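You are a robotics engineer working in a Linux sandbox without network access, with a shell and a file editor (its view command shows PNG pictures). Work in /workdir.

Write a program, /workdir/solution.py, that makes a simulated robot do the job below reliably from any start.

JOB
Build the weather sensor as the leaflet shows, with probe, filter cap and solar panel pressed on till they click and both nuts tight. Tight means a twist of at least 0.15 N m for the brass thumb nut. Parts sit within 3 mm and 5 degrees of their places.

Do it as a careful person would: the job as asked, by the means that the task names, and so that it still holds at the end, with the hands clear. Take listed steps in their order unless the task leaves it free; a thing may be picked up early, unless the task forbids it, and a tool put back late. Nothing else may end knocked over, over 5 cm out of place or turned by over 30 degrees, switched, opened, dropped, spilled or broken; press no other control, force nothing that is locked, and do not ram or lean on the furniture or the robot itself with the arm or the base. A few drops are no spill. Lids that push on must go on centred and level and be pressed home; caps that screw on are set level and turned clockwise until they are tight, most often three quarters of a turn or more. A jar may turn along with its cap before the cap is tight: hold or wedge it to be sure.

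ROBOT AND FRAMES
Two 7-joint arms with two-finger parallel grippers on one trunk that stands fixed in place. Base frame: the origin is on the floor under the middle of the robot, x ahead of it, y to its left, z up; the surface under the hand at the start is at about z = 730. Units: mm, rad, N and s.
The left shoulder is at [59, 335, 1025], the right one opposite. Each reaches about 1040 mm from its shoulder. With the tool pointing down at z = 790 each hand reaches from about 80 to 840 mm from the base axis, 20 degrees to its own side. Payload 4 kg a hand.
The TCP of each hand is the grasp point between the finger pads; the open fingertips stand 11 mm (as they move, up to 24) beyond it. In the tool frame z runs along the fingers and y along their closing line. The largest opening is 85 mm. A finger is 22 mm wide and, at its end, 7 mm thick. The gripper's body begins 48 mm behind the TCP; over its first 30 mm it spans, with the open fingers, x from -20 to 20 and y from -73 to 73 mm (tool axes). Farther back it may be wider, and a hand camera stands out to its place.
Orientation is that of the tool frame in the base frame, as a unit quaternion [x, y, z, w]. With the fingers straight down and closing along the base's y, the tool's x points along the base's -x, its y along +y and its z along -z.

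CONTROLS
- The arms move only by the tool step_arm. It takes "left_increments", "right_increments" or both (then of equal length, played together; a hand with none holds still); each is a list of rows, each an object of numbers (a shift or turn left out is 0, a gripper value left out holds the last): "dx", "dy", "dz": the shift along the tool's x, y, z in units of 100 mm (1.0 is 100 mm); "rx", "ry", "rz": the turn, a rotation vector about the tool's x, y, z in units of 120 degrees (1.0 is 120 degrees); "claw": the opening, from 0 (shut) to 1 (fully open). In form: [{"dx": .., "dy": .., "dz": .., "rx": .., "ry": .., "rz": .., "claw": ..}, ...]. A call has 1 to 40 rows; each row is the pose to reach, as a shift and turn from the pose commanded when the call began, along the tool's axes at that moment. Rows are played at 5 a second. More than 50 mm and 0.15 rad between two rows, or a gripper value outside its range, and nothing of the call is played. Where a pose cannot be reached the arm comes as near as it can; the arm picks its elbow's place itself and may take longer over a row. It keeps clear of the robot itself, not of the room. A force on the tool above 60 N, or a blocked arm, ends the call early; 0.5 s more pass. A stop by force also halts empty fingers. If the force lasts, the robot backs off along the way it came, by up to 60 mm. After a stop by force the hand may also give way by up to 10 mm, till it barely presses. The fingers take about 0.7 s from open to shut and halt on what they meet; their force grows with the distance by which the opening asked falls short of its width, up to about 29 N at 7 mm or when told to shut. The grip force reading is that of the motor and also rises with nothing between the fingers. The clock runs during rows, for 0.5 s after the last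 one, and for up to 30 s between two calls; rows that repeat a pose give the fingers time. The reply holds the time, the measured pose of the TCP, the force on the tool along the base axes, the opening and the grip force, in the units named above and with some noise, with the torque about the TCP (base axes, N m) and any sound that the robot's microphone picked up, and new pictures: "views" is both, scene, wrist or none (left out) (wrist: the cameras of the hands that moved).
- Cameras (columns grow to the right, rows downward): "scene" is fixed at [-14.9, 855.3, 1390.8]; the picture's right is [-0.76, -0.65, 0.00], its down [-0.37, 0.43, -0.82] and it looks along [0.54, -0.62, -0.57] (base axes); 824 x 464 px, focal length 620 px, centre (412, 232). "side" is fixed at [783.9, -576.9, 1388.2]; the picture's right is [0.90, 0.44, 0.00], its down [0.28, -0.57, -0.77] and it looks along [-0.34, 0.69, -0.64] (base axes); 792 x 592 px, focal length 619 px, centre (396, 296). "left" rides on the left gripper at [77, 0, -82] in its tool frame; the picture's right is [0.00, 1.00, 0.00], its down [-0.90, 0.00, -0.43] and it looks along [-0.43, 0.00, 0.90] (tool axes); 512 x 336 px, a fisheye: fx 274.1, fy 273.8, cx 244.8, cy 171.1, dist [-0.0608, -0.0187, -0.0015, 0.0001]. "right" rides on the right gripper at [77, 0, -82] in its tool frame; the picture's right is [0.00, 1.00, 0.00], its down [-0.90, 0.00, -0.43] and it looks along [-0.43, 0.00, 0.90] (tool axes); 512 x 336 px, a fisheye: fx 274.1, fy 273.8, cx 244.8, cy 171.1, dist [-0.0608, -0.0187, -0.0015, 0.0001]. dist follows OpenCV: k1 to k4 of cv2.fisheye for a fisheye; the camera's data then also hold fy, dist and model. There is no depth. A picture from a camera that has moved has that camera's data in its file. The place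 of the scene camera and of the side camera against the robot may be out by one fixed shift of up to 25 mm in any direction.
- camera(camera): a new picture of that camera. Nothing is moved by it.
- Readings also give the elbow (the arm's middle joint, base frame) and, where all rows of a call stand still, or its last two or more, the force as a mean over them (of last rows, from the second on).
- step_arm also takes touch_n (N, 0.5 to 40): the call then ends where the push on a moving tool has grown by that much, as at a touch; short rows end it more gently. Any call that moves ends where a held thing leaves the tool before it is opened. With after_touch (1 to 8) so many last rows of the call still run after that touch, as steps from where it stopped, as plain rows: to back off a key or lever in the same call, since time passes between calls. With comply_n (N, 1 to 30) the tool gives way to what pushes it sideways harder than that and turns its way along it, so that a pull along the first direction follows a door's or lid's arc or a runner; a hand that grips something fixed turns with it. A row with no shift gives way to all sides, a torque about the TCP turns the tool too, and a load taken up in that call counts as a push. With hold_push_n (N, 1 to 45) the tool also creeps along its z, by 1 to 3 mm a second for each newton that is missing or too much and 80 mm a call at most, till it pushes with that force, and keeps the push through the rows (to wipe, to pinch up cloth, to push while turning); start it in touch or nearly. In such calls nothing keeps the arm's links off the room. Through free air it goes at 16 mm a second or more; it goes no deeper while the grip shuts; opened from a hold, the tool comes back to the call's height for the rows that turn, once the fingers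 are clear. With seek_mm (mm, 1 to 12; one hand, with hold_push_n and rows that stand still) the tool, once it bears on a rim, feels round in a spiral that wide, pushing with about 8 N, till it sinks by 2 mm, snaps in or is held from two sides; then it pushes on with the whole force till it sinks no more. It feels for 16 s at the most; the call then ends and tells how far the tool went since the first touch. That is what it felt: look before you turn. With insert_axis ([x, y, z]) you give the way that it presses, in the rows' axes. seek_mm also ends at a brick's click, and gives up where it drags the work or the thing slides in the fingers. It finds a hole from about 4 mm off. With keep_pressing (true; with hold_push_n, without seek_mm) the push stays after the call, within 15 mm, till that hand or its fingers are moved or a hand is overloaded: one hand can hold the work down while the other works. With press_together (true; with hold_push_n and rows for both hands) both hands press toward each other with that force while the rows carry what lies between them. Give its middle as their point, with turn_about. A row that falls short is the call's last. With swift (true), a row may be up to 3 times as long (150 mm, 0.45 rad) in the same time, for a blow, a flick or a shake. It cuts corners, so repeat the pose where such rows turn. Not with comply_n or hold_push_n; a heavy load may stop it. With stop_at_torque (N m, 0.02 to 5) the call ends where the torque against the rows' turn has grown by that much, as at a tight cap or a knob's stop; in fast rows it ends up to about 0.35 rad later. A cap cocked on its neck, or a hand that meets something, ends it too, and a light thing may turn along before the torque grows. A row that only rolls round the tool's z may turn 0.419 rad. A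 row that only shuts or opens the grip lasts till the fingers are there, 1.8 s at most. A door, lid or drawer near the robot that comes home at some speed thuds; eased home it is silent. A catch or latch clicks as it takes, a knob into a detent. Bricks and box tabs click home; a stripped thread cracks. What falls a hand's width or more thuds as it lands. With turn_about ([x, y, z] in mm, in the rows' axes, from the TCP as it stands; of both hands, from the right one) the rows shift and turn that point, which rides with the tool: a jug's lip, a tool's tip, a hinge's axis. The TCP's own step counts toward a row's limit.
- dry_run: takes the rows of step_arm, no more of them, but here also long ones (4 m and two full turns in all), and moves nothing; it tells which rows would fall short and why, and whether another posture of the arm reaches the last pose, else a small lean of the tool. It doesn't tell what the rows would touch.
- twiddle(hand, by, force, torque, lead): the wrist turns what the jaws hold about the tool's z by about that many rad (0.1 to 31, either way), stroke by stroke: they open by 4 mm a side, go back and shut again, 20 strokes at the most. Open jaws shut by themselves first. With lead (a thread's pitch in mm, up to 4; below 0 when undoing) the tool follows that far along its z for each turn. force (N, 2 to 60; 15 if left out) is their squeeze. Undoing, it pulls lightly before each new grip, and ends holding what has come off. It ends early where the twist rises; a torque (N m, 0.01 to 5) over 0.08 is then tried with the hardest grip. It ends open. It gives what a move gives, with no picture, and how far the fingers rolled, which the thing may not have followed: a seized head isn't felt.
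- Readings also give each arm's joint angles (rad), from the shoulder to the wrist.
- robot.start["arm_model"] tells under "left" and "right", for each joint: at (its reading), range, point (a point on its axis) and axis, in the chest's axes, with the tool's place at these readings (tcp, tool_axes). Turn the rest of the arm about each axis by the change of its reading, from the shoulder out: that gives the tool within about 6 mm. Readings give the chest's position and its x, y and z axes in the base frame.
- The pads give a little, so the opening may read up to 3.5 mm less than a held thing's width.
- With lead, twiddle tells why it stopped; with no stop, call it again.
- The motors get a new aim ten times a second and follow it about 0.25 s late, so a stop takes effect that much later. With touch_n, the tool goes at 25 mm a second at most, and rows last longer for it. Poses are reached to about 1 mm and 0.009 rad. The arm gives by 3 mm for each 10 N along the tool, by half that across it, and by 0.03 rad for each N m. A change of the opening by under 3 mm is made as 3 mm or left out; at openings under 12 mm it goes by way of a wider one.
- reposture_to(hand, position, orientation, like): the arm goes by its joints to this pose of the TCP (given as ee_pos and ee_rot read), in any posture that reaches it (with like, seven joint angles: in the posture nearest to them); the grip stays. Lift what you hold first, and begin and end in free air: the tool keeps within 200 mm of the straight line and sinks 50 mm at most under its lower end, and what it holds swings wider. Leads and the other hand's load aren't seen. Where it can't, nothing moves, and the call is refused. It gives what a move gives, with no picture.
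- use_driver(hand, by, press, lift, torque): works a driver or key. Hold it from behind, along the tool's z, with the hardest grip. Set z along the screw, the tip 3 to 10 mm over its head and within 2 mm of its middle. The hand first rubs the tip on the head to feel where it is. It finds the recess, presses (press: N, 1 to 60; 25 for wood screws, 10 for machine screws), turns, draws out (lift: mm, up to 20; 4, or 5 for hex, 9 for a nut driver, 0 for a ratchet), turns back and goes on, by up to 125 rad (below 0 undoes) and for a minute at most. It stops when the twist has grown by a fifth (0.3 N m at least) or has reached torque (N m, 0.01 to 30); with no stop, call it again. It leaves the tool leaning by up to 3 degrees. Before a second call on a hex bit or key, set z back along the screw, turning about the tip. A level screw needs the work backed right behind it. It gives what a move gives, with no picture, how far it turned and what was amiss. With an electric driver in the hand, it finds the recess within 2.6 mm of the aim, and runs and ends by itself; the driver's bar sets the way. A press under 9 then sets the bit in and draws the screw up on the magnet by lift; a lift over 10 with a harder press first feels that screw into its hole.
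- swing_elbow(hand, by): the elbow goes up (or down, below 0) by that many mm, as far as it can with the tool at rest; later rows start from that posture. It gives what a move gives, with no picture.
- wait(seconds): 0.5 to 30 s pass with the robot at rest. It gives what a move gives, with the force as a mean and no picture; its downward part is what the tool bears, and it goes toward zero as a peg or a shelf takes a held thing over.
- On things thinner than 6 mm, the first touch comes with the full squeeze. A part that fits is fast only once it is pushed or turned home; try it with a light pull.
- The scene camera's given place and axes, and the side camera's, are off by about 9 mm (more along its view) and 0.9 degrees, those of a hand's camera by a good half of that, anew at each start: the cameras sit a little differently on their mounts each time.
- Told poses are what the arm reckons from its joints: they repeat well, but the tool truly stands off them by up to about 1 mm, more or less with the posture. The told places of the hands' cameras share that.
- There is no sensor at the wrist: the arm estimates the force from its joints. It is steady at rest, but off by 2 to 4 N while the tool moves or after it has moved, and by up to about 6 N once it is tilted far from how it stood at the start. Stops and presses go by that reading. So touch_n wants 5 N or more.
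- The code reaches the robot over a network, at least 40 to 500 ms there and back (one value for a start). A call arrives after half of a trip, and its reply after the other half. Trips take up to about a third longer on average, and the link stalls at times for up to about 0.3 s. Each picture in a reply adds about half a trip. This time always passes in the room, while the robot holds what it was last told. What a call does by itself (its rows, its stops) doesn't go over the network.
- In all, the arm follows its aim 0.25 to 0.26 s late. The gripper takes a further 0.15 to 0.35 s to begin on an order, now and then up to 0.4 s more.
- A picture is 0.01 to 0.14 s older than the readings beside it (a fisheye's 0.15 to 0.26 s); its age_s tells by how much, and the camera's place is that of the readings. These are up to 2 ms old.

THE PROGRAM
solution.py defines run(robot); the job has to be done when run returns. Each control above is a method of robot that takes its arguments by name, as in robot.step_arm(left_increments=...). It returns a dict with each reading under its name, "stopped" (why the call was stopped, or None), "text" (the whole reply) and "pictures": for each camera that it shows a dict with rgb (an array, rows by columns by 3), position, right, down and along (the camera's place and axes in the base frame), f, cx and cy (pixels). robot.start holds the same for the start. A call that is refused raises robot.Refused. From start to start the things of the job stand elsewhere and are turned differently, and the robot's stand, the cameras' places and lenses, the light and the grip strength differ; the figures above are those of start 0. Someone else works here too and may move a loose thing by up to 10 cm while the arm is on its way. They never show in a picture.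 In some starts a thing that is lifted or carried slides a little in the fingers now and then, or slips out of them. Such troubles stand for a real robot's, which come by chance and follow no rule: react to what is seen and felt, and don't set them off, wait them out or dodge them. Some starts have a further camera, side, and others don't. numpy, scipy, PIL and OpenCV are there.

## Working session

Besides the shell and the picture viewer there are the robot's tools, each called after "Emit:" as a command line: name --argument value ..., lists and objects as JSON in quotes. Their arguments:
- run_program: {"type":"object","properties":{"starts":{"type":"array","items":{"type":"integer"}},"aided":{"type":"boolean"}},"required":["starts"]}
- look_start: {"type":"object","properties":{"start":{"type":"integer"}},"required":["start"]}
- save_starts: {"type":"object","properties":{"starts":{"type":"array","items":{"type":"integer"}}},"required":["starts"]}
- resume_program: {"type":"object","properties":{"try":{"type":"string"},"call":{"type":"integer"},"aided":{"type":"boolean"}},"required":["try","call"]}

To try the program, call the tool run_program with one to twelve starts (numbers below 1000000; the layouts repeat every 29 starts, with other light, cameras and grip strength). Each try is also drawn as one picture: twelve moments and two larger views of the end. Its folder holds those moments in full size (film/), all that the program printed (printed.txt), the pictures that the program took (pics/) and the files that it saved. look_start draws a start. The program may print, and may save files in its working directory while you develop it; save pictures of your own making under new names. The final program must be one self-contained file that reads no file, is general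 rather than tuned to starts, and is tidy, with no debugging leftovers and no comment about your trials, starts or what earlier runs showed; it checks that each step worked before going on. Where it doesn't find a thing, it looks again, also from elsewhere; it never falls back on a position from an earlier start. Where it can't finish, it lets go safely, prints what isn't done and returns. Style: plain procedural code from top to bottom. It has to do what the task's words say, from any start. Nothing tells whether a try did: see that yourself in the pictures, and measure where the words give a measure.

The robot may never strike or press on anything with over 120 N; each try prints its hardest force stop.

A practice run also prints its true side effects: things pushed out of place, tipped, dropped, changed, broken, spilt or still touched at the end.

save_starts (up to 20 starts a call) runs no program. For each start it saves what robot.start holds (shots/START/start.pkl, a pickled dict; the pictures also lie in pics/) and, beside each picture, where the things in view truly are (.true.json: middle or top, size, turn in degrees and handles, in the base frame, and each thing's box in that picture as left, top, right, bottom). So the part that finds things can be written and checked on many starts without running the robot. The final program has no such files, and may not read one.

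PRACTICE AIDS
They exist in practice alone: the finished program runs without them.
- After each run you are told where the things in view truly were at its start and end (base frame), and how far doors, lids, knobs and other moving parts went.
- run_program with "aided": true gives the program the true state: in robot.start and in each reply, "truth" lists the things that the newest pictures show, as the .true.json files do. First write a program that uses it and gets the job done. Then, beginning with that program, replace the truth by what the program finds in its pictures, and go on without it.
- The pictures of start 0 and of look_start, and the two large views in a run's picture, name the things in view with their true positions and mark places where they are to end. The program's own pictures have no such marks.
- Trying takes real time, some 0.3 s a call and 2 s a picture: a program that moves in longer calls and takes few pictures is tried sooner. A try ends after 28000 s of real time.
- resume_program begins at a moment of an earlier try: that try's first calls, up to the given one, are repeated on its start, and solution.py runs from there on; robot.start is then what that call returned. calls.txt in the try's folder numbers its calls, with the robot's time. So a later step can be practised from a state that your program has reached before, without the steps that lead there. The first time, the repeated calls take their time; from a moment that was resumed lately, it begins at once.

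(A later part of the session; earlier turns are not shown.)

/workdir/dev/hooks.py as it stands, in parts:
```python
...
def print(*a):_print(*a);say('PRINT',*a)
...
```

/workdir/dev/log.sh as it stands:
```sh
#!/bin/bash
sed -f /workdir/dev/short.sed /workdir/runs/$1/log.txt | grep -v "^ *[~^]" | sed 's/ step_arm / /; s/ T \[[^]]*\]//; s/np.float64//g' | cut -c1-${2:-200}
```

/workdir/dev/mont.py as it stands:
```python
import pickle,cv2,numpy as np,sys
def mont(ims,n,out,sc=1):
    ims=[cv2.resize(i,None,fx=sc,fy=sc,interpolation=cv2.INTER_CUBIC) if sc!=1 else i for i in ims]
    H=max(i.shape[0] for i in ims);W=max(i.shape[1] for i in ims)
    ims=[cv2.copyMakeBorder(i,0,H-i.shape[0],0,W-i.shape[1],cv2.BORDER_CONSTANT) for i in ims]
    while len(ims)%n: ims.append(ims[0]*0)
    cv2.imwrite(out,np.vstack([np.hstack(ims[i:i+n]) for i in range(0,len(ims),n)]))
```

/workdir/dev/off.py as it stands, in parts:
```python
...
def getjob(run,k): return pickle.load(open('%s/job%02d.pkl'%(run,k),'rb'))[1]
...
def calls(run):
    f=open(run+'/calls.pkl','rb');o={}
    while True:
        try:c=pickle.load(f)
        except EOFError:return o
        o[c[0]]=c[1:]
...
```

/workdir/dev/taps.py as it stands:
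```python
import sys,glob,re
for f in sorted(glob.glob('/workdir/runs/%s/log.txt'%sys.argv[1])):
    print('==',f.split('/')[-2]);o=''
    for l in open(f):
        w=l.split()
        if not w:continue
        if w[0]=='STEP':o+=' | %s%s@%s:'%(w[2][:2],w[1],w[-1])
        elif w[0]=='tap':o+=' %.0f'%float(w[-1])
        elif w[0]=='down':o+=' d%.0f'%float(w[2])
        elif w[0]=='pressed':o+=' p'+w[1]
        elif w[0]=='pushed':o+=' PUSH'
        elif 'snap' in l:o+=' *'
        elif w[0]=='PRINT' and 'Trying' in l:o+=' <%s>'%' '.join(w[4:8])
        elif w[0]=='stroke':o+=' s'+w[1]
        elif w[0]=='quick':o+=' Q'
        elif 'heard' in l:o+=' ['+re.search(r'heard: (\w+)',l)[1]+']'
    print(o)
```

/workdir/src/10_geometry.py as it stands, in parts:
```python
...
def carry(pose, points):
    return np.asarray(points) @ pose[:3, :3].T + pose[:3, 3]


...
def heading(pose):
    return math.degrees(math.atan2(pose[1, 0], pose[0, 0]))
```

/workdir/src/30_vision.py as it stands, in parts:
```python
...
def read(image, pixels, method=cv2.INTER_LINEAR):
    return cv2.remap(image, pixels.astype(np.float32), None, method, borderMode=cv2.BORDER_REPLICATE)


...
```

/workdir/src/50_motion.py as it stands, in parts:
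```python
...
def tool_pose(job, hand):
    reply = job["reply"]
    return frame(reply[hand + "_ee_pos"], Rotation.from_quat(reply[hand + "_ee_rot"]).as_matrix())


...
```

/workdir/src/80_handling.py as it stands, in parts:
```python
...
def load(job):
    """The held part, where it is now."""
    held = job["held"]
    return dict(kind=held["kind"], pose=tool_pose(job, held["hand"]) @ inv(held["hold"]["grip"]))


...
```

Emit:
run_program --starts '[128,129,142,136,137,144,119,121]' --aided true

```text
start 128: the program ran to its end; ended at 1195 s after 480 calls; force stops 0; side effects: none; picture: runs/020_start128/film.png
truly, at the start (base frame, mm): shield foot middle [663.0, 235.0, 794.0], turned -90.0 degrees; louvre plate middle [663.0, 410.0, 752.0], turned -87.0 degrees; louvre spacer middle [579.0, 297.0, 750.0], turned -111.0 degrees; louvre spacer middle [763.0, 235.0, 750.0], turned 157.0 degrees; louvre plate middle [613.0, 646.0, 750.0], turned 135.0 degrees; louvre spacer middle [681.0, -19.0, 750.0], turned -56.0 degrees; louvre spacer middle [729.0, 47.0, 750.0], turned 86.0 degrees; louvre plate middle [805.0, 594.0, 752.0], turned 86.0 degrees; louvre spacer middle [573.0, 7.0, 750.0], turned -125.0 degrees; louvre spacer middle [678.0, -82.0, 750.0], turned 85.0 degrees; shield roof middle [803.0, 135.0, 754.0], turned -93.0 degrees; humidity probe middle [541.0, 426.0, 752.0], turned -177.0 degrees; filter cap middle [508.0, 301.0, 740.0], turned 37.0 degrees; brass thumb nut middle [550.0, -38.0, 739.0], turned 58.0 degrees; brass thumb nut middle [547.0, 170.0, 738.0], turned -18.0 degrees; solar panel middle [759.0, -39.0, 752.0], turned -13.0 degrees
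truly, at the end (base frame, mm): shield foot middle [663.0, 233.0, 794.0], turned -93.0 degrees; louvre plate middle [664.0, 233.0, 771.0], turned -93.0 degrees; louvre spacer middle [665.0, 266.0, 782.0], turned -121.0 degrees; louvre spacer middle [662.0, 198.0, 782.0], turned 153.0 degrees; louvre plate middle [663.0, 232.0, 812.0], turned 87.0 degrees; louvre spacer middle [661.0, 198.0, 823.0], turned -54.0 degrees; louvre spacer middle [661.0, 198.0, 803.0], turned 90.0 degrees; louvre plate middle [663.0, 233.0, 792.0], turned 87.0 degrees; louvre spacer middle [665.0, 266.0, 803.0], turned -127.0 degrees; louvre spacer middle [665.0, 267.0, 823.0], turned 83.0 degrees; shield roof middle [663.0, 233.0, 834.0], turned -93.0 degrees; humidity probe middle [663.0, 233.0, 774.0], turned 87.0 degrees; filter cap middle [663.0, 233.0, 795.0], turned 31.0 degrees; brass thumb nut middle [665.0, 266.0, 842.0], turned 74.0 degrees; brass thumb nut middle [661.0, 199.0, 842.0], turned -29.0 degrees; solar panel middle [663.0, 233.0, 846.0], turned 87.0 degrees
The weather sensor is built.
END riders 15 t 1194.5 real 2983

start 129: the program ran to its end; ended at 1095 s after 406 calls; force stops 0; side effects: none; picture: runs/020_start129/film.png
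truly, at the start (base frame, mm): shield foot middle [563.0, 185.0, 794.0], turned -90.0 degrees; louvre plate middle [571.0, 386.0, 752.0], turned -176.0 degrees; louvre spacer middle [578.0, -75.0, 750.0], turned -40.0 degrees; louvre spacer middle [575.0, 63.0, 750.0], turned 44.0 degrees; louvre plate middle [528.0, 569.0, 752.0], turned -145.0 degrees; louvre spacer middle [532.0, 30.0, 750.0], turned 149.0 degrees; louvre spacer middle [719.0, 246.0, 750.0], turned -55.0 degrees; louvre plate middle [680.0, 526.0, 752.0], turned 0.0 degrees; louvre spacer middle [542.0, -22.0, 750.0], turned 30.0 degrees; louvre spacer middle [492.0, -130.0, 750.0], turned 131.0 degrees; shield roof middle [703.0, 85.0, 754.0], turned -93.0 degrees; humidity probe middle [476.0, 284.0, 763.0], turned -65.0 degrees; filter cap middle [413.0, 182.0, 740.0], turned -160.0 degrees; brass thumb nut middle [449.0, 5.0, 739.0], turned -160.0 degrees; brass thumb nut middle [467.0, 128.0, 748.0], turned -91.0 degrees; solar panel middle [707.0, -161.0, 752.0], turned 42.0 degrees
truly, at the end (base frame, mm): shield foot middle [562.0, 185.0, 794.0], turned -92.0 degrees; louvre plate middle [562.0, 185.0, 771.0], turned 88.0 degrees; louvre spacer middle [561.0, 151.0, 823.0], turned -48.0 degrees; louvre spacer middle [561.0, 151.0, 782.0], turned 47.0 degrees; louvre plate middle [563.0, 185.0, 812.0], turned -92.0 degrees; louvre spacer middle [563.0, 219.0, 782.0], turned 148.0 degrees; louvre spacer middle [561.0, 151.0, 803.0], turned -53.0 degrees; louvre plate middle [562.0, 185.0, 792.0], turned -92.0 degrees; louvre spacer middle [563.0, 219.0, 803.0], turned 25.0 degrees; louvre spacer middle [563.0, 219.0, 823.0], turned 128.0 degrees; shield roof middle [562.0, 185.0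, 834.0], turned -93.0 degrees; humidity probe middle [562.0, 185.0, 774.0], turned -92.0 degrees; filter cap middle [562.0, 185.0, 795.0], turned -162.0 degrees; brass thumb nut middle [564.0, 219.0, 842.0], turned -118.0 degrees; brass thumb nut middle [561.0, 151.0, 842.0], turned 54.0 degrees; solar panel middle [562.0, 185.0, 846.0], turned -93.0 degrees
The weather sensor is built.
END riders 15 t 1095.3 real 2678

start 142: the program ran to its end; ended at 1171 s after 453 calls; force stops 0; side effects: none; picture: runs/020_start142/film.png
truly, at the start (base frame, mm): shield foot middle [563.0, 85.0, 794.0], turned -90.0 degrees; louvre plate middle [563.0, 260.0, 752.0], turned -87.0 degrees; louvre spacer middle [445.0, 103.0, 739.0], turned -68.0 degrees; louvre spacer middle [684.0, -113.0, 750.0], turned 31.0 degrees; louvre plate middle [512.0, 427.0, 752.0], turned -71.0 degrees; louvre spacer middle [485.0, 124.0, 750.0], turned 94.0 degrees; louvre spacer middle [623.0, -115.0, 750.0], turned -111.0 degrees; louvre plate middle [702.0, 396.0, 752.0], turned 83.0 degrees; louvre spacer middle [495.0, -228.0, 750.0], turned -152.0 degrees; louvre spacer middle [478.0, -85.0, 750.0], turned -94.0 degrees; shield roof middle [704.0, -15.0, 754.0], turned -93.0 degrees; humidity probe middle [437.0, 268.0, 752.0], turned -8.0 degrees; filter cap middle [478.0, 24.0, 751.0], turned 42.0 degrees; brass thumb nut middle [487.0, -134.0, 748.0], turned -175.0 degrees; brass thumb nut middle [449.0, -53.0, 740.0], turned -78.0 degrees; solar panel middle [721.0, -210.0, 752.0], turned 146.0 degrees
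truly, at the end (base frame, mm): shield foot middle [563.0, 86.0, 794.0], turned -90.0 degrees; louvre plate middle [563.0, 85.0, 771.0], turned -90.0 degrees; louvre spacer middle [562.0, 119.0, 782.0], turned -114.0 degrees; louvre spacer middle [563.0, 51.0, 823.0], turned 6.0 degrees; louvre plate middle [563.0, 86.0, 812.0], turned -90.0 degrees; louvre spacer middle [563.0, 51.0, 782.0], turned 51.0 degrees; louvre spacer middle [563.0, 120.0, 803.0], turned -102.0 degrees; louvre plate middle [563.0, 85.0, 792.0], turned 90.0 degrees; louvre spacer middle [562.0, 119.0, 823.0], turned -144.0 degrees; louvre spacer middle [562.0, 51.0, 803.0], turned -91.0 degrees; shield roof middle [563.0, 86.0, 834.0], turned -91.0 degrees; humidity probe middle [563.0, 86.0, 774.0], turned -90.0 degrees; filter cap middle [563.0, 86.0, 795.0], turned 47.0 degrees; brass thumb nut middle [563.0, 120.0, 842.0], turned 36.0 degrees; brass thumb nut middle [562.0, 52.0, 842.0], turned -133.0 degrees; solar panel middle [563.0, 86.0, 846.0], turned 89.0 degrees
Trying again: a move was stopped: stopped (left hand): the held thing left the tool; the commanded pose is now the measured one.
The weather sensor is built.
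END riders 15 t 1171.3 real 2750

start 136: the program ran to its end; ended at 1509 s after 551 calls; force stops 0; side effects: none; picture: runs/020_start136/film.png
truly, at the start (base frame, mm): shield foot middle [563.0, 85.0, 794.0], turned -90.0 degrees; louvre plate middle [601.0, 239.0, 752.0], turned 17.0 degrees; louvre spacer middle [451.0, -7.0, 739.0], turned -67.0 degrees; louvre spacer middle [773.0, 212.0, 750.0], turned 166.0 degrees; louvre plate middle [526.0, 505.0, 749.0], turned -86.0 degrees; louvre spacer middle [498.0, -49.0, 750.0], turned 59.0 degrees; louvre spacer middle [578.0, 5.0, 750.0], turned 15.0 degrees; louvre plate middle [693.0, 410.0, 752.0], turned -110.0 degrees; louvre spacer middle [446.0, 74.0, 736.0], turned -80.0 degrees; louvre spacer middle [546.0, -16.0, 750.0], turned 6.0 degrees; shield roof middle [703.0, -15.0, 754.0], turned -93.0 degrees; humidity probe middle [469.0, 176.0, 763.0], turned 41.0 degrees; filter cap middle [448.0, -204.0, 738.0], turned -91.0 degrees; brass thumb nut middle [526.0, -225.0, 748.0], turned -132.0 degrees; brass thumb nut middle [426.0, 34.0, 737.0], turned -84.0 degrees; solar panel middle [736.0, -143.0, 752.0], turned 16.0 degrees
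truly, at the end (base frame, mm): shield foot middle [564.0, 87.0, 794.0], turned -92.0 degrees; louvre plate middle [565.0, 87.0, 771.0], turned -92.0 degrees; louvre spacer middle [563.0, 53.0, 803.0], turned -70.0 degrees; louvre spacer middle [566.0, 121.0, 823.0], turned 160.0 degrees; louvre plate middle [564.0, 87.0, 812.0], turned -93.0 degrees; louvre spacer middle [566.0, 120.0, 803.0], turned 53.0 degrees; louvre spacer middle [563.0, 52.0, 782.0], turned 14.0 degrees; louvre plate middle [565.0, 86.0, 792.0], turned -92.0 degrees; louvre spacer middle [563.0, 52.0, 823.0], turned -106.0 degrees; louvre spacer middle [566.0, 120.0, 782.0], turned 7.0 degrees; shield roof middle [565.0, 87.0, 834.0], turned -93.0 degrees; humidity probe middle [564.0, 87.0, 774.0], turned -93.0 degrees; filter cap middle [564.0, 87.0, 795.0], turned 2.0 degrees; brass thumb nut middle [566.0, 121.0, 842.0], turned 32.0 degrees; brass thumb nut middle [563.0, 53.0, 842.0], turned 80.0 degrees; solar panel middle [565.0, 87.0, 846.0], turned 87.0 degrees
Trying again: the fingers shut to 0 mm on the plate.
The weather sensor is built.
END riders 15 t 1509.1 real 3257

start 137: the program ran to its end; ended at 1362 s after 541 calls; force stops 0; side effects: none; picture: runs/020_start137/film.png
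truly, at the start (base frame, mm): shield foot middle [563.0, 85.0, 794.0], turned -90.0 degrees; louvre plate middle [563.0, 260.0, 752.0], turned -87.0 degrees; louvre spacer middle [501.0, -177.0, 750.0], turned 124.0 degrees; louvre spacer middle [700.0, 250.0, 750.0], turned 110.0 degrees; louvre plate middle [598.0, 493.0, 751.0], turned 136.0 degrees; louvre spacer middle [444.0, -137.0, 739.0], turned 5.0 degrees; louvre spacer middle [754.0, -114.0, 750.0], turned -2.0 degrees; louvre plate middle [703.0, 335.0, 752.0], turned -85.0 degrees; louvre spacer middle [483.0, -5.0, 750.0], turned 2.0 degrees; louvre spacer middle [419.0, -2.0, 739.0], turned 20.0 degrees; shield roof middle [704.0, -15.0, 754.0], turned -93.0 degrees; humidity probe middle [428.0, 230.0, 738.0], turned -101.0 degrees; filter cap middle [444.0, -180.0, 738.0], turned 93.0 degrees; brass thumb nut middle [505.0, -49.0, 748.0], turned 94.0 degrees; brass thumb nut middle [412.0, 39.0, 737.0], turned 17.0 degrees; solar panel middle [771.0, -172.0, 752.0], turned 1.0 degrees
truly, at the end (base frame, mm): shield foot middle [563.0, 85.0, 794.0], turned -91.0 degrees; louvre plate middle [563.0, 84.0, 771.0], turned -91.0 degrees; louvre spacer middle [562.0, 50.0, 823.0], turned 127.0 degrees; louvre spacer middle [563.0, 50.0, 803.0], turned 105.0 degrees; louvre plate middle [564.0, 84.0, 812.0], turned 89.0 degrees; louvre spacer middle [563.0, 118.0, 803.0], turned -5.0 degrees; louvre spacer middle [564.0, 118.0, 823.0], turned -59.0 degrees; louvre plate middle [563.0, 84.0, 792.0], turned -91.0 degrees; louvre spacer middle [562.0, 50.0, 782.0], turned 5.0 degrees; louvre spacer middle [563.0, 118.0, 782.0], turned 26.0 degrees; shield roof middle [563.0, 84.0, 834.0], turned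 -91.0 degrees; humidity probe middle [563.0, 85.0, 774.0], turned -91.0 degrees; filter cap middle [563.0, 85.0, 795.0], turned -145.0 degrees; brass thumb nut middle [563.0, 51.0, 842.0], turned -129.0 degrees; brass thumb nut middle [563.0, 119.0, 842.0], turned -54.0 degrees; solar panel middle [563.0, 84.0, 846.0], turned -91.0 degrees
Trying again: the probe does not go on.
Trying again: a move was stopped: stopped (left hand): the held thing left the tool; the commanded pose is now the measured one.
The weather sensor is built.
END riders 15 t 1361.9 real 3043

start 144: the program ran to its end; ended at 1368 s after 544 calls; force stops 0; side effects: none; picture: runs/020_start144/film.png
truly, at the start (base frame, mm): shield foot middle [663.0, 85.0, 794.0], turned -90.0 degrees; louvre plate middle [663.0, 260.0, 752.0], turned -87.0 degrees; louvre spacer middle [562.0, 10.0, 750.0], turned 75.0 degrees; louvre spacer middle [864.0, -104.0, 750.0], turned 118.0 degrees; louvre plate middle [592.0, 446.0, 752.0], turned -144.0 degrees; louvre spacer middle [584.0, -76.0, 750.0], turned 86.0 degrees; louvre spacer middle [681.0, -6.0, 750.0], turned 147.0 degrees; louvre plate middle [811.0, 311.0, 752.0], turned -173.0 degrees; louvre spacer middle [549.0, 108.0, 736.0], turned -89.0 degrees; louvre spacer middle [532.0, -215.0, 736.0], turned 93.0 degrees; shield roof middle [774.0, -107.0, 754.0], turned 87.0 degrees; humidity probe middle [526.0, 221.0, 738.0], turned -90.0 degrees; filter cap middle [629.0, -222.0, 751.0], turned 170.0 degrees; brass thumb nut middle [590.0, -139.0, 748.0], turned 48.0 degrees; brass thumb nut middle [524.0, 29.0, 737.0], turned 129.0 degrees; solar panel middle [768.0, -240.0, 752.0], turned -71.0 degrees
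truly, at the end (base frame, mm): shield foot middle [663.0, 86.0, 794.0], turned -91.0 degrees; louvre plate middle [663.0, 87.0, 771.0], turned -91.0 degrees; louvre spacer middle [665.0, 120.0, 782.0], turned 65.0 degrees; louvre spacer middle [663.0, 52.0, 823.0], turned 94.0 degrees; louvre plate middle [664.0, 85.0, 812.0], turned 89.0 degrees; louvre spacer middle [662.0, 53.0, 803.0], turned 86.0 degrees; louvre spacer middle [663.0, 53.0, 782.0], turned 140.0 degrees; louvre plate middle [664.0, 87.0, 792.0], turned 89.0 degrees; louvre spacer middle [664.0, 120.0, 803.0], turned 118.0 degrees; louvre spacer middle [664.0, 120.0, 823.0], turned 162.0 degrees; shield roof middle [663.0, 87.0, 834.0], turned 88.0 degrees; humidity probe middle [663.0, 86.0, 774.0], turned 88.0 degrees; filter cap middle [663.0, 86.0, 795.0], turned 169.0 degrees; brass thumb nut middle [664.0, 120.0, 842.0], turned -68.0 degrees; brass thumb nut middle [663.0, 52.0, 842.0], turned -127.0 degrees; solar panel middle [663.0, 87.0, 846.0], turned -92.0 degrees
The weather sensor is built.
END riders 15 t 1367.6 real 3076

start 119: the program ran to its end; ended at 1415 s after 548 calls; force stops 0; side effects: none; picture: runs/020_start119/film.png
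truly, at the start (base frame, mm): shield foot middle [717.0, 157.0, 794.0], turned -44.0 degrees; louvre plate middle [614.0, 310.0, 752.0], turned -87.0 degrees; louvre spacer middle [667.0, -123.0, 750.0], turned -40.0 degrees; louvre spacer middle [662.0, 36.0, 750.0], turned 11.0 degrees; louvre plate middle [599.0, 551.0, 750.0], turned 11.0 degrees; louvre spacer middle [484.0, 119.0, 739.0], turned -15.0 degrees; louvre spacer middle [650.0, -11.0, 750.0], turned 170.0 degrees; louvre plate middle [754.0, 385.0, 752.0], turned -85.0 degrees; louvre spacer middle [467.0, 10.0, 739.0], turned -108.0 degrees; louvre spacer middle [496.0, 70.0, 739.0], turned 75.0 degrees; shield roof middle [755.0, -10.0, 754.0], turned -177.0 degrees; humidity probe middle [489.0, 332.0, 752.0], turned 47.0 degrees; filter cap middle [653.0, -199.0, 751.0], turned 16.0 degrees; brass thumb nut middle [575.0, -182.0, 748.0], turned -123.0 degrees; brass thumb nut middle [511.0, -62.0, 748.0], turned -124.0 degrees; solar panel middle [729.0, -189.0, 752.0], turned -171.0 degrees
truly, at the end (base frame, mm): shield foot middle [687.0, 157.0, 794.0], turned -45.0 degrees; louvre plate middle [688.0, 158.0, 771.0], turned -46.0 degrees; louvre spacer middle [664.0, 181.0, 803.0], turned -43.0 degrees; louvre spacer middle [712.0, 133.0, 782.0], turned 9.0 degrees; louvre plate middle [687.0, 157.0, 812.0], turned -45.0 degrees; louvre spacer middle [711.0, 134.0, 823.0], turned -139.0 degrees; louvre spacer middle [663.0, 181.0, 782.0], turned 163.0 degrees; louvre plate middle [688.0, 157.0, 792.0], turned -45.0 degrees; louvre spacer middle [664.0, 182.0, 823.0], turned -101.0 degrees; louvre spacer middle [712.0, 133.0, 803.0], turned 68.0 degrees; shield roof middle [687.0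, 158.0, 834.0], turned 134.0 degrees; humidity probe middle [687.0, 157.0, 774.0], turned -45.0 degrees; filter cap middle [687.0, 157.0, 795.0], turned 14.0 degrees; brass thumb nut middle [663.0, 182.0, 842.0], turned 47.0 degrees; brass thumb nut middle [711.0, 133.0, 842.0], turned 18.0 degrees; solar panel middle [687.0, 158.0, 846.0], turned 134.0 degrees
Trying again: a move was stopped: stopped in row 3 (left hand): the held thing left the tool; the commanded pose is now the measured one.
Trying again: there is no way to take the spacer.
The weather sensor is built.
END riders 15 t 1415.2 real 3588

start 121: the program ran to its end; ended at 1116 s after 433 calls; force stops 0; side effects: none; picture: runs/020_start121/film.png
truly, at the start (base frame, mm): shield foot middle [563.0, 135.0, 794.0], turned -90.0 degrees; louvre plate middle [655.0, 314.0, 752.0], turned 165.0 degrees; louvre spacer middle [434.0, 91.0, 736.0], turned -90.0 degrees; louvre spacer middle [577.0, -81.0, 750.0], turned 141.0 degrees; louvre plate middle [494.0, 442.0, 752.0], turned 103.0 degrees; louvre spacer middle [464.0, -150.0, 750.0], turned 104.0 degrees; louvre spacer middle [760.0, 158.0, 750.0], turned 17.0 degrees; louvre plate middle [700.0, 470.0, 752.0], turned -169.0 degrees; louvre spacer middle [595.0, -126.0, 750.0], turned -22.0 degrees; louvre spacer middle [495.0, -127.0, 750.0], turned 77.0 degrees; shield roof middle [703.0, 35.0, 754.0], turned -93.0 degrees; humidity probe middle [509.0, 272.0, 763.0], turned 91.0 degrees; filter cap middle [450.0, 41.0, 740.0], turned -171.0 degrees; brass thumb nut middle [441.0, -98.0, 737.0], turned 158.0 degrees; brass thumb nut middle [533.0, -149.0, 748.0], turned -102.0 degrees; solar panel middle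 [750.0, -190.0, 752.0], turned -107.0 degrees
truly, at the end (base frame, mm): shield foot middle [563.0, 137.0, 794.0], turned -90.0 degrees; louvre plate middle [564.0, 137.0, 771.0], turned 90.0 degrees; louvre spacer middle [563.0, 103.0, 782.0], turned -50.0 degrees; louvre spacer middle [563.0, 103.0, 803.0], turned 142.0 degrees; louvre plate middle [563.0, 137.0, 792.0], turned 90.0 degrees; louvre spacer middle [563.0, 171.0, 823.0], turned 102.0 degrees; louvre spacer middle [563.0, 171.0, 782.0], turned 29.0 degrees; louvre plate middle [563.0, 138.0, 812.0], turned 90.0 degrees; louvre spacer middle [563.0, 103.0, 823.0], turned 79.0 degrees; shield roof middle [563.0, 137.0, 834.0], turned -90.0 degrees; humidity probe middle [563.0, 137.0, 774.0], turned 89.0 degrees; filter cap middle [563.0, 137.0, 795.0], turned -170.0 degrees; brass thumb nut middle [563.0, 103.0, 842.0], turned -135.0 degrees; brass thumb nut middle [563.0, 171.0, 842.0], turned 84.0 degrees; solar panel middle [563.0, 137.0, 846.0], turned -91.0 degrees
The weather sensor is built.
END riders 15 t 1116.1 real 2755
```

```bash
cd /workdir; cp solution.py tmp/solution_020.py; cp -r src tmp/src_020; python dev/taps.py '020*'; ls runs/020_start121 | grep -v "^[nv][0-9]"; cat runs/020_start121/printed.txt | head
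```

```text
== 020_start119
 | pr0@259: -7 d2 p18 * p27 | ca1@405: -6 d1 * p18 | pl2@499: -6 d0 | sp3@560: -6 d1 | sp4@615: -6 d0 | pl5@680: -6 d0 | sp6@732: <move was stopped: stopped> -6 d-1 | sp7@863: -6 d-0 | pl8@1014: -6 d-0 | sp9@1068: <is no way to> -6 d1 | sp10@1225: -6 d-1 | ro11@1284: -6 d-0 | nu12@1372: -6 d5 Q Q Q Q Q Q s70 s70 s70 s70 s70 s70 s69 s16 s17 s15 s15 | nu13@2481: -6 d6 Q Q Q Q Q Q s62 s70 s41 s4 s5 s5 s70 s55 s18 s54 s16 s16 s15 | pa14@3445: -2 -1 -3 -2 -1 -2 -2 -2 -1 -8 d0 p18 * p27
== 020_start121
 | pr0@286: -2 -1 -1 -1 -2 -1 -7 d1 * p18 | ca1@407: -6 d2 * p18 | pl2@466: -6 d0 | sp3@514: -6 d1 | sp4@647: -7 d0 | pl5@753: -6 d-1 | sp6@815: -6 d-0 | sp7@889: -6 d1 | pl8@954: -6 d-0 | sp9@1011: -6 d0 | sp10@1066: -6 d-0 | ro11@1123: -6 d-0 | nu12@1187: -5 d7 Q Q Q Q Q Q s70 s70 s70 s21 s56 s17 s17 s14 | nu13@1897: -6 d6 Q Q Q Q Q Q s44 s69 s70 s49 s46 s5 s6 s5 s8 | pa14@2628: -8 d2 * p18
== 020_start128
 | pr0@280: -7 d2 p18 * p27 | ca1@377: -6 d2 * p18 | pl2@426: -6 d1 | sp3@468: -6 d2 | sp4@510: -6 d0 | pl5@567: -5 d0 | sp6@676: -6 d0 | sp7@764: -6 d1 | pl8@825: -6 d0 | sp9@895: -6 d-0 | sp10@987: -6 d1 | ro11@1069: -6 d-1 | nu12@1158: -5 d7 Q Q Q Q Q Q s70 s70 s70 s51 s16 s29 s2 s55 s69 s70 s69 s69 s69 s69 s25 s20 s27 s17 | nu13@2211: -6 d6 Q Q Q Q Q Q s54 s44 s14 s15 s16 s14 | pa14@2874: -9 d0 * p18
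== 020_start129
 | pr0@271: -1 -1 -1 -0 -7 d2 p18 * p27 | ca1@397: -1 -0 -6 d1 * p18 | pl2@463: -6 d0 | sp3@514: -6 d1 | sp4@562: -6 d1 | pl5@618: -6 d-0 | sp6@688: -6 d1 | sp7@749: -6 d0 | pl8@803: -6 d-0 | sp9@878: -6 d0 | sp10@953: -6 d0 | ro11@1023: -6 d-1 | nu12@1081: -7 d5 Q Q Q Q Q Q s70 s34 s70 s36 s5 s6 s6 s4 | nu13@1793: -5 d7 Q Q Q Q Q Q s70 s70 s70 s35 s62 s23 s40 s23 s26 s26 | pa14@2533: -8 d1 * p18
== 020_start136
 | pr0@276: -1 -1 0 -0 -7 d2 p18 * p27 | ca1@397: -6 d2 * p18 | pl2@531: <fingers shut to 0> -6 d-0 | sp3@659: -6 d1 | sp4@706: -6 d-0 | pl5@762: -6 d-0 | sp6@835: -6 d-1 | sp7@991: -6 d1 | pl8@1035: -6 d-0 | sp9@1101: -6 d0 | sp10@1166: -6 d-0 | ro11@1282: -6 d-0 | nu12@1377: -6 d6 Q Q Q Q Q Q s70 s47 s11 s11 s70 s70 s70 s19 s16 s16 s14 | nu13@2295: -6 d6 Q Q Q Q Q Q s57 s21 s23 s70 s70 s58 s20 s26 s21 s21 | pa14@3159: -8 d1 p18 * p27
== 020_start137
 | pr0@298: -1 -1 -1 -0 -2 -1 -2 -1 -1 -1 -1 -1 -0 -1 1 2 1 1 1 2 1 <probe does not go> -2 -1 -2 -1 -1 -1 -2 -1 -0 -1 -1 -0 -0 0 -7 d2 * p18 | ca1@865: -1 -0 -7 d1 * p18 | pl2@997: -6 d-0 | sp3@1040: -6 d1 | sp4@1078: -6 d-1 | pl5@1120: <move was stopped: stopped> | sp6@1166: -6 d0 | sp7@1221: -6 d-0 | pl8@1283: -6 d-0 | sp9@1344: -6 d0 | sp10@1394: -6 d0 | ro11@1488: -6 d-0 | nu12@1606: -6 d6 Q Q Q Q Q Q s53 s20 s70 s70 s35 s52 s5 s6 s6 s4 | nu13@2400: -7 d5 Q Q Q Q Q Q s34 s33 s1 s1 | pa14@2926: -8 d1 p18 * p27
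== 020_start142
 | pr0@274: -7 d2 p18 * p27 | ca1@377: -6 d1 * p18 | pl2@434: -6 d-0 | sp3@478: -6 d0 | sp4@526: -6 d-0 | pl5@583: -6 d-0 | sp6@647: -2 -1 -6 d-0 | sp7@728: -6 d0 | pl8@832: [thud] <move was stopped: stopped> -6 d-0 | sp9@959: -6 d1 | sp10@1060: -6 d1 | ro11@1113: -6 d-0 | nu12@1226: -6 d6 Q Q Q Q Q Q s70 s69 s29 s9 s9 s7 | nu13@1963: -6 d6 Q Q Q Q Q Q s70 s70 s57 s16 s16 s19 s15 | pa14@2631: -8 d1 * p18
== 020_start144
 | pr0@271: -0 -1 -0 -7 d2 * p18 | ca1@510: -6 d2 * p18 | pl2@639: -6 d1 | sp3@694: -6 d0 | sp4@760: -6 d-0 | pl5@908: -6 d0 | sp6@989: 1 0 -5 d0 | sp7@1045: -6 d-1 | pl8@1097: -6 d0 | sp9@1169: -6 d-1 | sp10@1293: -6 d3 | ro11@1409: -6 d-0 | nu12@1509: -6 d6 Q Q Q Q Q Q s70 s7 s13 s70 s69 s69 s70 s10 s24 s13 s7 | nu13@2291: -6 d6 Q Q Q Q Q Q s70 s69 s29 s13 s17 s11 | pa14@2970: -8 d1 * p18
calls.pkl
calls.txt
film
film.png
job00.pkl
job01.pkl
job02.pkl
job03.pkl
job04.pkl
job05.pkl
job06.pkl
job07.pkl
job08.pkl
job09.pkl
job10.pkl
job11.pkl
job12.pkl
job13.pkl
job14.pkl
log.txt
pics
printed.txt
solution.py
The weather sensor is built.
END riders 15 t 1116.1 real 2755
```

```bash
cd /workdir && cat > tmp/t.py <<'E'
exec(open('/workdir/dev/off.py').read())
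C=calls('runs/020_start121')
last=[n for n in C if C[n][2].get('truth')][-1]
for t in C[last][2]['truth']:
    if 'nut' in t['name'] or 'panel' in t['name']: print(t)
E
python tmp/t.py; dev/log.sh 020_start121 160 | grep -E "stroke|quick| nut " | head -60
```

```text
{'name': 'brass thumb nut', 'centre': [563.0, 103.0, 842.0], 'size': [23.0, 22.0, 14.0], 'yaw': -135.0, 'tilt': 0, 'foot_top_z': [835.0, 849.0]}
{'name': 'brass thumb nut', 'centre': [563.0, 171.0, 842.0], 'size': [23.0, 22.0, 14.0], 'yaw': 84.0, 'tilt': 0, 'foot_top_z': [835.0, 849.0]}
{'name': 'solar panel', 'centre': [563.0, 137.0, 846.0], 'size': [40.0, 70.0, 22.0], 'yaw': -91.0, 'tilt': 0, 'foot_top_z': [835.0, 857.0]}
STEP 12 nut call 269 t 602.9 real 1187
 PLAN nut [441. -98. 737.] tilt 0 left seat lean 0 cost 2.2
 inspect nut 0.75 0.1 -0.5 0 0 0 0.1 n66
 nut 0.78 [-0.5 0.4 7.9] n72
 quick [-1.3, -0.8, -1.2] [-0.4 0.4 -0.2] 669.3
 quick [0.6, -0.3, 0.4] [-0.2 0.3 -0.5] 686.5
 quick [-0.1, -0.7, 0.5] [-0.2 0.4 -0.2] 703.7
 nut 0.77 [-0.8 0.2 4.6] n74
 quick [-1.9, 0.0, -0.7] [-0.1 -0.3 0. ] 730.2
 quick [-0.1, -0.6, -0.5] [ 0.1 0.2 -0.4] 746.5
 quick [-0.1, -0.7, 0.3] [0.4 0.2 0.1] 762.8
 nut 0.69 [-0.9 -0.3 1.8] n76
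 stroke 70 6.03 [-0.1 0.2 -1.5] [-3.6, 0.9, 9.6] 0.12 777.5
 stroke 70 6.22 [-0.2 -0.2 -1.9] [-3.4, -0.3, 10.7] 0.17 783.2
 stroke 70 6.42 [-0.1 -0. -1.9] [-2.7, 0.5, 9.6] -0.01 790.1
 stroke 21 6.48 [ 0.4 0.2 -1.8] [-0.3, -1.1, -0.8] -0.12 795.3
 stroke 56 6.63 [-0.3 -1.5 -2.1] [-2.4, -0.3, -0.9] -0.13 800.7
 stroke 17 6.68 [ 0.1 0.1 -2. ] [-1.6, 0.6, -0.9] 0.06 805.0
 stroke 17 6.72 [ 0.7 -1.3 -1.4] [1.3, -0.6, -0.4] -0.02 808.3
 nut 0.70 [-0.9 -0.1 1.7] n78
 stroke 14 6.76 [ 0.5 -1. -2.2] [-0.5, -0.3, -1.1] 0.03 822.7
 nut 0.70 [-0.8 -0.2 1.6] n80
STEP 13 nut call 330 t 828.2 real 1897
 PLAN nut [ 533. -149. 747.] tilt 0 left seat lean 0 cost 1.7
 inspect nut 0.64 0.3 0.1 0 0 0 0.1 n81
 nut 0.66 [-0.8 -0. 7.3] n87
 quick [-1.2, 0.2, -1.3] [ 0.1 -0.1 -0.2] 888.6
 quick [0.0, -1.1, -1.0] [-0.1 -0.1 -0. ] 905.3
 quick [-1.7, 0.1, -1.4] [ 0. -0. -0.] 922.0
 nut 0.68 [-0.7 -0.2 4.2] n89
 quick [-1.4, -0.7, 0.0] [-0.4 0. -0.2] 946.5
 quick [-0.9, -0.2, 0.3] [ 0.1 -0.4 0.1] 963.1
 quick [-1.2, -2.1, -1.2] [ 0.2 -0.1 0.2] 980.5
 nut 0.71 [-0.4 -0.2 1.1] n91
 stroke 44 5.96 [0.4 0.2 0.4] [0.0, 0.2, -0.5] 0.0 992.3
 stroke 69 6.15 [-0.8 -1.3 -2. ] [-2.3, -0.4, 9.4] 0.07 997.1
 stroke 70 6.34 [ 0.1 -0. -2. ] [-3.8, 0.2, 9.2] 0.05 1002.9
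 stroke 49 6.48 [ 0.1 -0.9 -2. ] [-1.7, -2.6, 1.3] 0.07 1008.7
 stroke 46 6.61 [-0.1 -2.9 -2. ] [0.7, -1.3, -1.9] 0.11 1013.7
 stroke 5 6.62 [ 0.7 0.1 -0.8] [-0.2, -0.3, 0.1] -0.12 1017.5
 stroke 6 6.64 [ 0.7 -0.4 -0.8] [-0.3, -0.1, -1.4] 0.09 1020.6
 nut 0.69 [-0.4 -0.1 0.4] n93
 stroke 5 6.65 [-0.3 0.3 -0.8] [-1.2, 1.0, -1.3] -0.1 1035.0
 stroke 8 6.67 [ 0.3 -0.9 -1.4] [-1.4, -1.8, -1.0] 0.0 1038.2
 nut 0.69 [-0.9 0. 0.9] n95
```

```bash
cd /workdir && cat > dev/nuts.py <<'E'
exec(open('/workdir/dev/off.py').read())
for run in sorted(glob.glob('runs/'+sys.argv[1])):
    C=calls(run)
    ks=[pickle.load(open('%s/job%02d.pkl'%(run,k),'rb'))[0] for k in (12,13,14)]
    for i in (0,1):
        o='';cmd=0;prev=None;tot=0;job=getjob(run,14);at=carry(job['foot']['pose']@job['foot']['riders'][12+i]['pose'],(0,0,7))
        for n in range(ks[i]+1,ks[i+1]+1):
            name,k,r=C[n];h='left' if 'left_increments' in k else 'right'
            rows=k.get(h+'_increments',[])
            if len(rows)==40:cmd+=350
            if 'stop_at_torque' in k:
                a=heading(inv(tool_pose(dict(reply=C[n-1][2]),h))@tool_pose(dict(reply=r),h));cmd+=a;o+=' s%.0f'%a
            T=[t for t in r.get('truth',[]) if 'nut' in t['name'] and norm(np.array(t['centre'])-at)<12] if k.get('views') else []
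            F=[t for t in r.get('truth',[]) if 'foot' in t['name'] or 'roof' in t['name']]
            if T:
                y=T[0]['yaw']-(F[0]['yaw'] if 'foot' in F[0]['name'] else 0)
                if prev is not None:
                    d=prev-y;d+=360*round((cmd*0.9-d)/360);tot+=d;o+=' [%.0f/%.0f=%.2f f%.0f]'%(d,cmd,tot/360,F[0]['yaw'])
                prev=y;cmd=0
        print(run[-3:],o)
E
python dev/nuts.py '020*'
```

```text
119  [0/0=0.00 f-44] [1063/1050=2.95 f-46] [1052/1050=5.88 f-47] s70 s70 s69 s69 s70 s69 s69 [273/486=6.63 f-46] s16 s17 s15 s15 [0/62=6.63 f-46]
119  [0/0=0.00 f-46] [1066/1050=2.96 f-46] [1080/1050=5.96 f-46] s62 s70 s40 s4 s5 s5 s70 [182/257=6.47 f-46] s55 s18 s54 s16 s16 s15 [16/175=6.51 f-45]
121  [0/0=0.00 f-90] [1051/1050=2.92 f-90] [1049/1050=5.83 f-91] s70 s70 s70 s21 s56 s17 s17 [271/320=6.59 f-91] s14 [-1/14=6.58 f-91]
121  [0/0=0.00 f-91] [1064/1050=2.96 f-91] [1064/1050=5.91 f-91] s44 s70 s70 s49 s46 s4 s6 [204/289=6.48 f-91] s5 s8 [1/13=6.48 f-90]
128  [0/0=0.00 f-90] [1049/1050=2.91 f-91] [1047/1050=5.82 f-91] s70 s70 s70 s51 s16 s29 s2 [280/306=6.60 f-92] s55 s69 s69 s69 s69 s68 s68 [430/467=7.79 f-93] s25 s20 s27 s16 [-8/89=7.77 f-94]
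128  [0/0=0.00 f-94] [1060/1050=2.94 f-94] [1067/1050=5.91 f-94] s54 s44 s15 s16 s16 s14 [99/157=6.18 f-93]
129  [0/0=0.00 f-90] [1053/1050=2.92 f-91] [1047/1050=5.83 f-92] s70 s33 s70 s36 s5 s6 s6 [190/226=6.36 f-92] s4 [0/4=6.36 f-92]
129  [0/0=0.00 f-92] [1057/1050=2.94 f-92] [1048/1050=5.85 f-92] s70 s70 s70 s35 s62 s23 s40 [276/370=6.61 f-92] s24 s26 s26 [2/76=6.62 f-92]
136  [0/0=0.00 f-90] [1055/1050=2.93 f-90] [1060/1050=5.88 f-91] s70 s47 s11 s10 s70 s70 s69 [272/348=6.63 f-91] s19 s16 s15 s14 [1/64=6.63 f-90]
136  [0/0=0.00 f-91] [1078/1050=2.99 f-91] [1077/1050=5.99 f-91] s57 s21 s23 s70 s70 s57 s20 [203/318=6.55 f-92] s26 s21 s21 [1/68=6.55 f-92]
137  [0/0=0.00 f-90] [1075/1050=2.99 f-90] [1080/1050=5.99 f-91] s53 s20 s70 s70 s35 s52 s5 [224/305=6.61 f-91] s5 s6 s4 [0/15=6.61 f-91]
137  [0/0=0.00 f-91] [1077/1050=2.99 f-91] [1080/1050=5.99 f-91] s34 s33 s1 s1 [74/70=6.20 f-91]
142  [0/0=0.00 f-90] [1052/1050=2.92 f-91] [1051/1050=5.84 f-91] s70 s69 s28 s9 s9 s7 [162/193=6.29 f-91]
142  [0/0=0.00 f-90] [1064/1050=2.96 f-91] [1055/1050=5.89 f-91] s70 s70 s56 s16 s16 s20 s15 [189/263=6.41 f-90]
144  [0/0=0.00 f-90] [1053/1050=2.92 f-91] [1057/1050=5.86 f-91] s70 s7 s13 s70 s69 s69 s70 [272/368=6.62 f-91] s9 s24 s13 s7 [-6/53=6.60 f-91]
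144  [0/0=0.00 f-91] [1067/1050=2.96 f-91] [1055/1050=5.89 f-91] s70 s69 s29 s13 s16 s11 [158/208=6.33 f-91]
```

```bash
cd /workdir && for r in 119 128 137; do echo == $r; dev/log.sh 020_start$r 160 | grep -E "stroke|^ nut " ; done; grep -h "twist\|torque" runs/020_start137/log.txt | sed 's/F \[.*//' | tail -12 | cut -c1-330
```

```text
== 119
 nut 0.80 [-1. -0.5 8.5] n87
 nut 0.73 [-0.8 -0.1 6.2] n89
 nut 0.71 [-1.6 -0.3 2.8] n91
 stroke 70 6.03 [-0.1 0.3 -0.7] [-2.7, 4.8, 9.7] 0.1 947.9
 stroke 70 6.22 [ 0.1 0.4 -2.5] [0.2, 3.0, 8.2] 0.01 953.8
 stroke 70 6.41 [ 0. 0.2 -2.5] [-1.7, 5.2, 9.9] 0.02 959.9
 stroke 70 6.61 [ 0.5 -2.7 -2.8] [3.7, 1.5, 8.8] 0.02 965.8
 stroke 70 6.80 [ 1.1 -6.4 -2.8] [3.7, -3.0, 10.3] 0.08 972.3
 stroke 70 7.00 [ 0.7 -1.2 -2.8] [3.4, -2.8, 8.8] 0.32 978.4
 stroke 69 7.19 [ 0.9 -1.9 -2.7] [0.7, -1.6, 10.6] 0.26 984.2
 nut 0.72 [-1.2 -0.1 2.3] n93
 stroke 16 7.23 [ 1. 0.2 -1.3] [0.7, 2.8, 2.1] 0.02 1000.4
 stroke 17 7.28 [ 0.8 0.3 -1.5] [1.2, 3.5, 2.1] -0.07 1004.0
 stroke 15 7.32 [0.9 0.4 0.4] [0.2, 1.9, 3.6] -0.21 1007.3
 stroke 15 7.36 [ 0.8 0.6 -1.3] [0.0, 2.3, 2.2] -0.09 1010.7
 nut 0.71 [-1.2 -0.1 2.5] n95
 nut 0.74 [-1.5 0.5 8. ] n103
 nut 0.69 [-1.5 0.7 5.4] n105
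 nut 0.63 [-1.4 0.6 2.6] n107
 stroke 62 6.01 [-0.4 0.1 -1.6] [0.3, 0.5, 2.6] -0.04 1228.8
 stroke 70 6.20 [-0.1 -1.2 -2.2] [-2.5, 0.4, 9.2] 0.1 1234.1
 stroke 41 6.31 [-0.2 0.3 -2.3] [-0.3, 1.1, 2.1] -0.03 1240.3
 stroke 4 6.32 [ 0.8 0.1 -1.7] [0.9, 1.9, 0.8] -0.19 1244.0
 stroke 5 6.34 [ 0.1 0.3 -0. ] [1.2, 2.8, 1.3] -0.06 1247.0
 stroke 5 6.35 [ 0.3 -0.1 -0.3] [-1.4, 1.8, 2.3] 0.13 1250.1
 stroke 70 6.55 [-0.5 -2.5 -2.3] [-3.7, -0.2, 10.4] 0.12 1256.2
 nut 0.63 [-1.5 0.7 2.4] n109
 stroke 55 6.70 [ 0.6 -1.9 -2.3] [-0.5, 0.2, 1.8] -0.08 1272.1
 stroke 18 6.75 [ 0.9 -0.2 -2.4] [0.4, 2.6, 1.6] -0.01 1276.4
 stroke 54 6.90 [ 1.3 -3.9 -2.4] [0.2, 4.2, 2.9] -0.07 1281.7
 stroke 16 6.94 [ 1.2 -0.9 -2.3] [0.9, 3.7, 1.8] -0.06 1285.9
 stroke 16 6.99 [ 1. -0.4 -2.4] [-1.2, 2.5, 2.0] 0.03 1289.1
 stroke 15 7.03 [ 0.9 -0.7 -1.8] [1.3, 2.8, 1.9] 0.03 1293.5
 nut 0.63 [-1.5 0.7 1.9] n111
== 128
 nut 0.82 [-0.3 -0.2 8.1] n75
 nut 0.79 [-0.5 -0.2 5.1] n77
 nut 0.74 [-0.7 -0.3 2.1] n79
 stroke 70 6.03 [ 0.8 0.4 -0.8] [-2.1, 0.7, 7.7] 0.23 821.0
 stroke 70 6.22 [ 0.4 0.1 -1.9] [-0.5, 1.0, 10.0] 0.22 827.0
 stroke 70 6.42 [ 0.4 0.6 -1.9] [2.3, 3.4, 8.4] 0.15 832.7
 stroke 51 6.56 [-0. 0.3 -2. ] [0.9, -0.1, 1.4] 0.06 840.2
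 stroke 16 6.60 [ 0.1 -0.6 -2.3] [0.6, 0.7, -0.1] -0.06 844.3
 stroke 29 6.68 [ 0.1 -1.6 -2.1] [0.2, -1.2, -0.6] -0.02 848.4
 stroke 2 6.69 [ 0.3 -0.6 -2.1] [1.5, 1.3, -0.4] 0.14 851.9
 nut 0.73 [-0.9 0.1 1.8] n81
 stroke 55 6.84 [-0.5 -1.9 -2.3] [1.1, 2.5, 0.7] 0.01 865.7
 stroke 69 7.03 [-0.9 -1.7 -2.5] [-4.1, 0.2, 11.0] 0.4 871.7
 stroke 70 7.22 [-2.2 -3.9 -2.4] [-8.8, -5.2, 10.8] 0.48 877.7
 stroke 69 7.41 [ 1.8 -1.3 -2.4] [-1.1, -7.6, 10.0] 0.43 883.6
 stroke 69 7.61 [ 1.7 -2.2 -2.3] [6.4, -4.7, 9.5] 0.33 889.4
 stroke 69 7.80 [ 0.4 -1.4 -2.4] [4.5, -3.8, 9.5] 0.32 895.1
 stroke 69 7.99 [ 1. -0.3 -2.4] [7.3, -4.5, 10.0] 0.41 901.1
 nut 0.69 [-0.9 0.9 1.9] n83
 stroke 25 8.06 [ 0. -2.3 -2.4] [1.2, 1.6, 0.4] 0.01 916.8
 stroke 20 8.12 [-0.1 -1.6 -2.4] [1.3, 1.1, 1.5] -0.08 920.6
 stroke 27 8.19 [-0.1 -1. -2.1] [1.2, 0.0, 0.4] 0.05 924.4
 stroke 17 8.24 [-0.1 -1.8 -2.3] [3.0, -0.7, 1.6] -0.11 928.1
 nut 0.72 [-1. 0.2 2. ] n85
 nut 0.67 [-1.4 -0.1 8.4] n92
 nut 0.73 [-1.1 -0.2 4.9] n94
 nut 0.69 [-1.1 -0.2 2. ] n96
 stroke 54 5.98 [ 0.5 0.4 -0.9] [0.7, 2.1, -0.1] -0.03 1091.9
 stroke 44 6.10 [ 0.3 0.1 -1. ] [1.6, -0.4, 0.8] 0.08 1096.8
 stroke 14 6.14 [ 0.4 -0.3 -1.2] [0.5, 2.2, 0.2] 0.05 1100.5
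 stroke 15 6.19 [ 0.6 -1.2 -1.5] [1.1, 0.3, 0.0] -0.08 1103.7
 stroke 16 6.23 [ 0.2 -0.7 -2. ] [2.5, 2.3, -0.8] 0.04 1106.8
 stroke 14 6.27 [ 0.2 -0.5 -1.4] [1.5, 0.4, -0.3] 0.03 1110.3
 nut 0.68 [-1. -0.1 1.4] n98
== 137
 nut 0.78 [-0. 0.7 8.1] n90
 nut 0.73 [-0.6 0. 5.1] n92
 nut 0.69 [-0.8 0.3 2.1] n94
 stroke 53 5.98 [0. 0.1 0.1] [1.3, 0.9, -1.7] -0.11 1051.7
 stroke 20 6.03 [ 0.5 -0.3 -1.1] [1.5, 1.1, -1.3] -0.11 1055.7
 stroke 70 6.23 [-0.4 -0.7 -1.7] [-1.5, 2.3, 9.8] 0.0 1060.3
 stroke 70 6.42 [ 0.5 0.7 -2.3] [-1.2, 1.1, 9.9] 0.19 1066.2
 stroke 35 6.52 [ 0.3 -0.1 -2.2] [0.8, 1.0, 0.2] 0.03 1072.5
 stroke 52 6.66 [-1.7 -5.4 -2.5] [2.0, 0.5, -0.5] -0.1 1078.2
 stroke 5 6.68 [ 0.2 0.5 -1.4] [0.9, -0.3, -2.6] -0.02 1081.8
 nut 0.68 [-0.8 0.5 2.5] n96
 stroke 6 6.70 [ 0.2 -0.1 -1. ] [0.2, 0.3, -0.7] 0.0 1099.0
 stroke 6 6.71 [ 0.4 -0.2 -0.3] [2.8, -0.1, -1.9] 0.0 1101.8
 stroke 4 6.72 [ 0.7 -0.9 -0.2] [1.5, 0.0, -2.3] -0.11 1104.5
 nut 0.68 [-0.5 0.5 2.4] n98
 nut 0.65 [-0.5 0.3 7.2] n105
 nut 0.69 [-0.8 0.3 4.6] n107
 nut 0.65 [-0.7 0.3 1.8] n109
 stroke 34 5.93 [ 0.2 -0.3 0.4] [1.7, -0.6, -2.9] 0.0 1269.8
 stroke 33 6.02 [ 0.1 -0.5 0.4] [2.0, 1.0, -2.6] -0.16 1273.5
 stroke 1 6.02 [ 0.1 0.2 -1.1] [1.2, 0.6, -1.4] -0.02 1276.8
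 stroke 1 6.03 [0.3 0.4 0.9] [2.0, 0.1, -1.2] 0.15 1279.7
 nut 0.65 [-0.3 0.3 0.3] n111
   ! 430 step_arm t1051.7 STOP stopped in row 5 (left hand): the torque grew by the amount asked; the commanded pose is now the measured one 
   ! 432 step_arm t1055.7 STOP stopped in row 3 (left hand): the torque grew by the amount asked; the commanded pose is now the measured one 
   ! 438 step_arm t1072.5 STOP stopped in row 4 (left hand): the torque grew by the amount asked; the commanded pose is now the measured one 
   ! 440 step_arm t1078.2 STOP stopped in row 5 (left hand): the torque grew by the amount asked; the commanded pose is now the measured one 
   ! 442 step_arm t1081.8 STOP stopped in row 2 (left hand): the torque grew by the amount asked; the commanded pose is now the measured one 
   ! 450 step_arm t1099.0 STOP stopped in row 2 (left hand): the torque grew by the amount asked; the commanded pose is now the measured one 
   ! 452 step_arm t1101.8 STOP stopped in row 2 (left hand): the torque grew by the amount asked; the commanded pose is now the measured one 
   ! 454 step_arm t1104.5 STOP stopped in row 2 (left hand): the torque grew by the amount asked; the commanded pose is now the measured one 
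   ! 495 step_arm t1269.8 STOP stopped in row 4 (left hand): the torque grew by the amount asked; the commanded pose is now the measured one 
   ! 497 step_arm t1273.5 STOP stopped in row 4 (left hand): the torque grew by the amount asked; the commanded pose is now the measured one 
   ! 499 step_arm t1276.8 STOP stopped in row 2 (left hand): the torque grew by the amount asked; the commanded pose is now the measured one 
   ! 501 step_arm t1279.7 STOP stopped in row 2 (left hand): the torque grew by the amount asked; the commanded pose is now the measured one 
```

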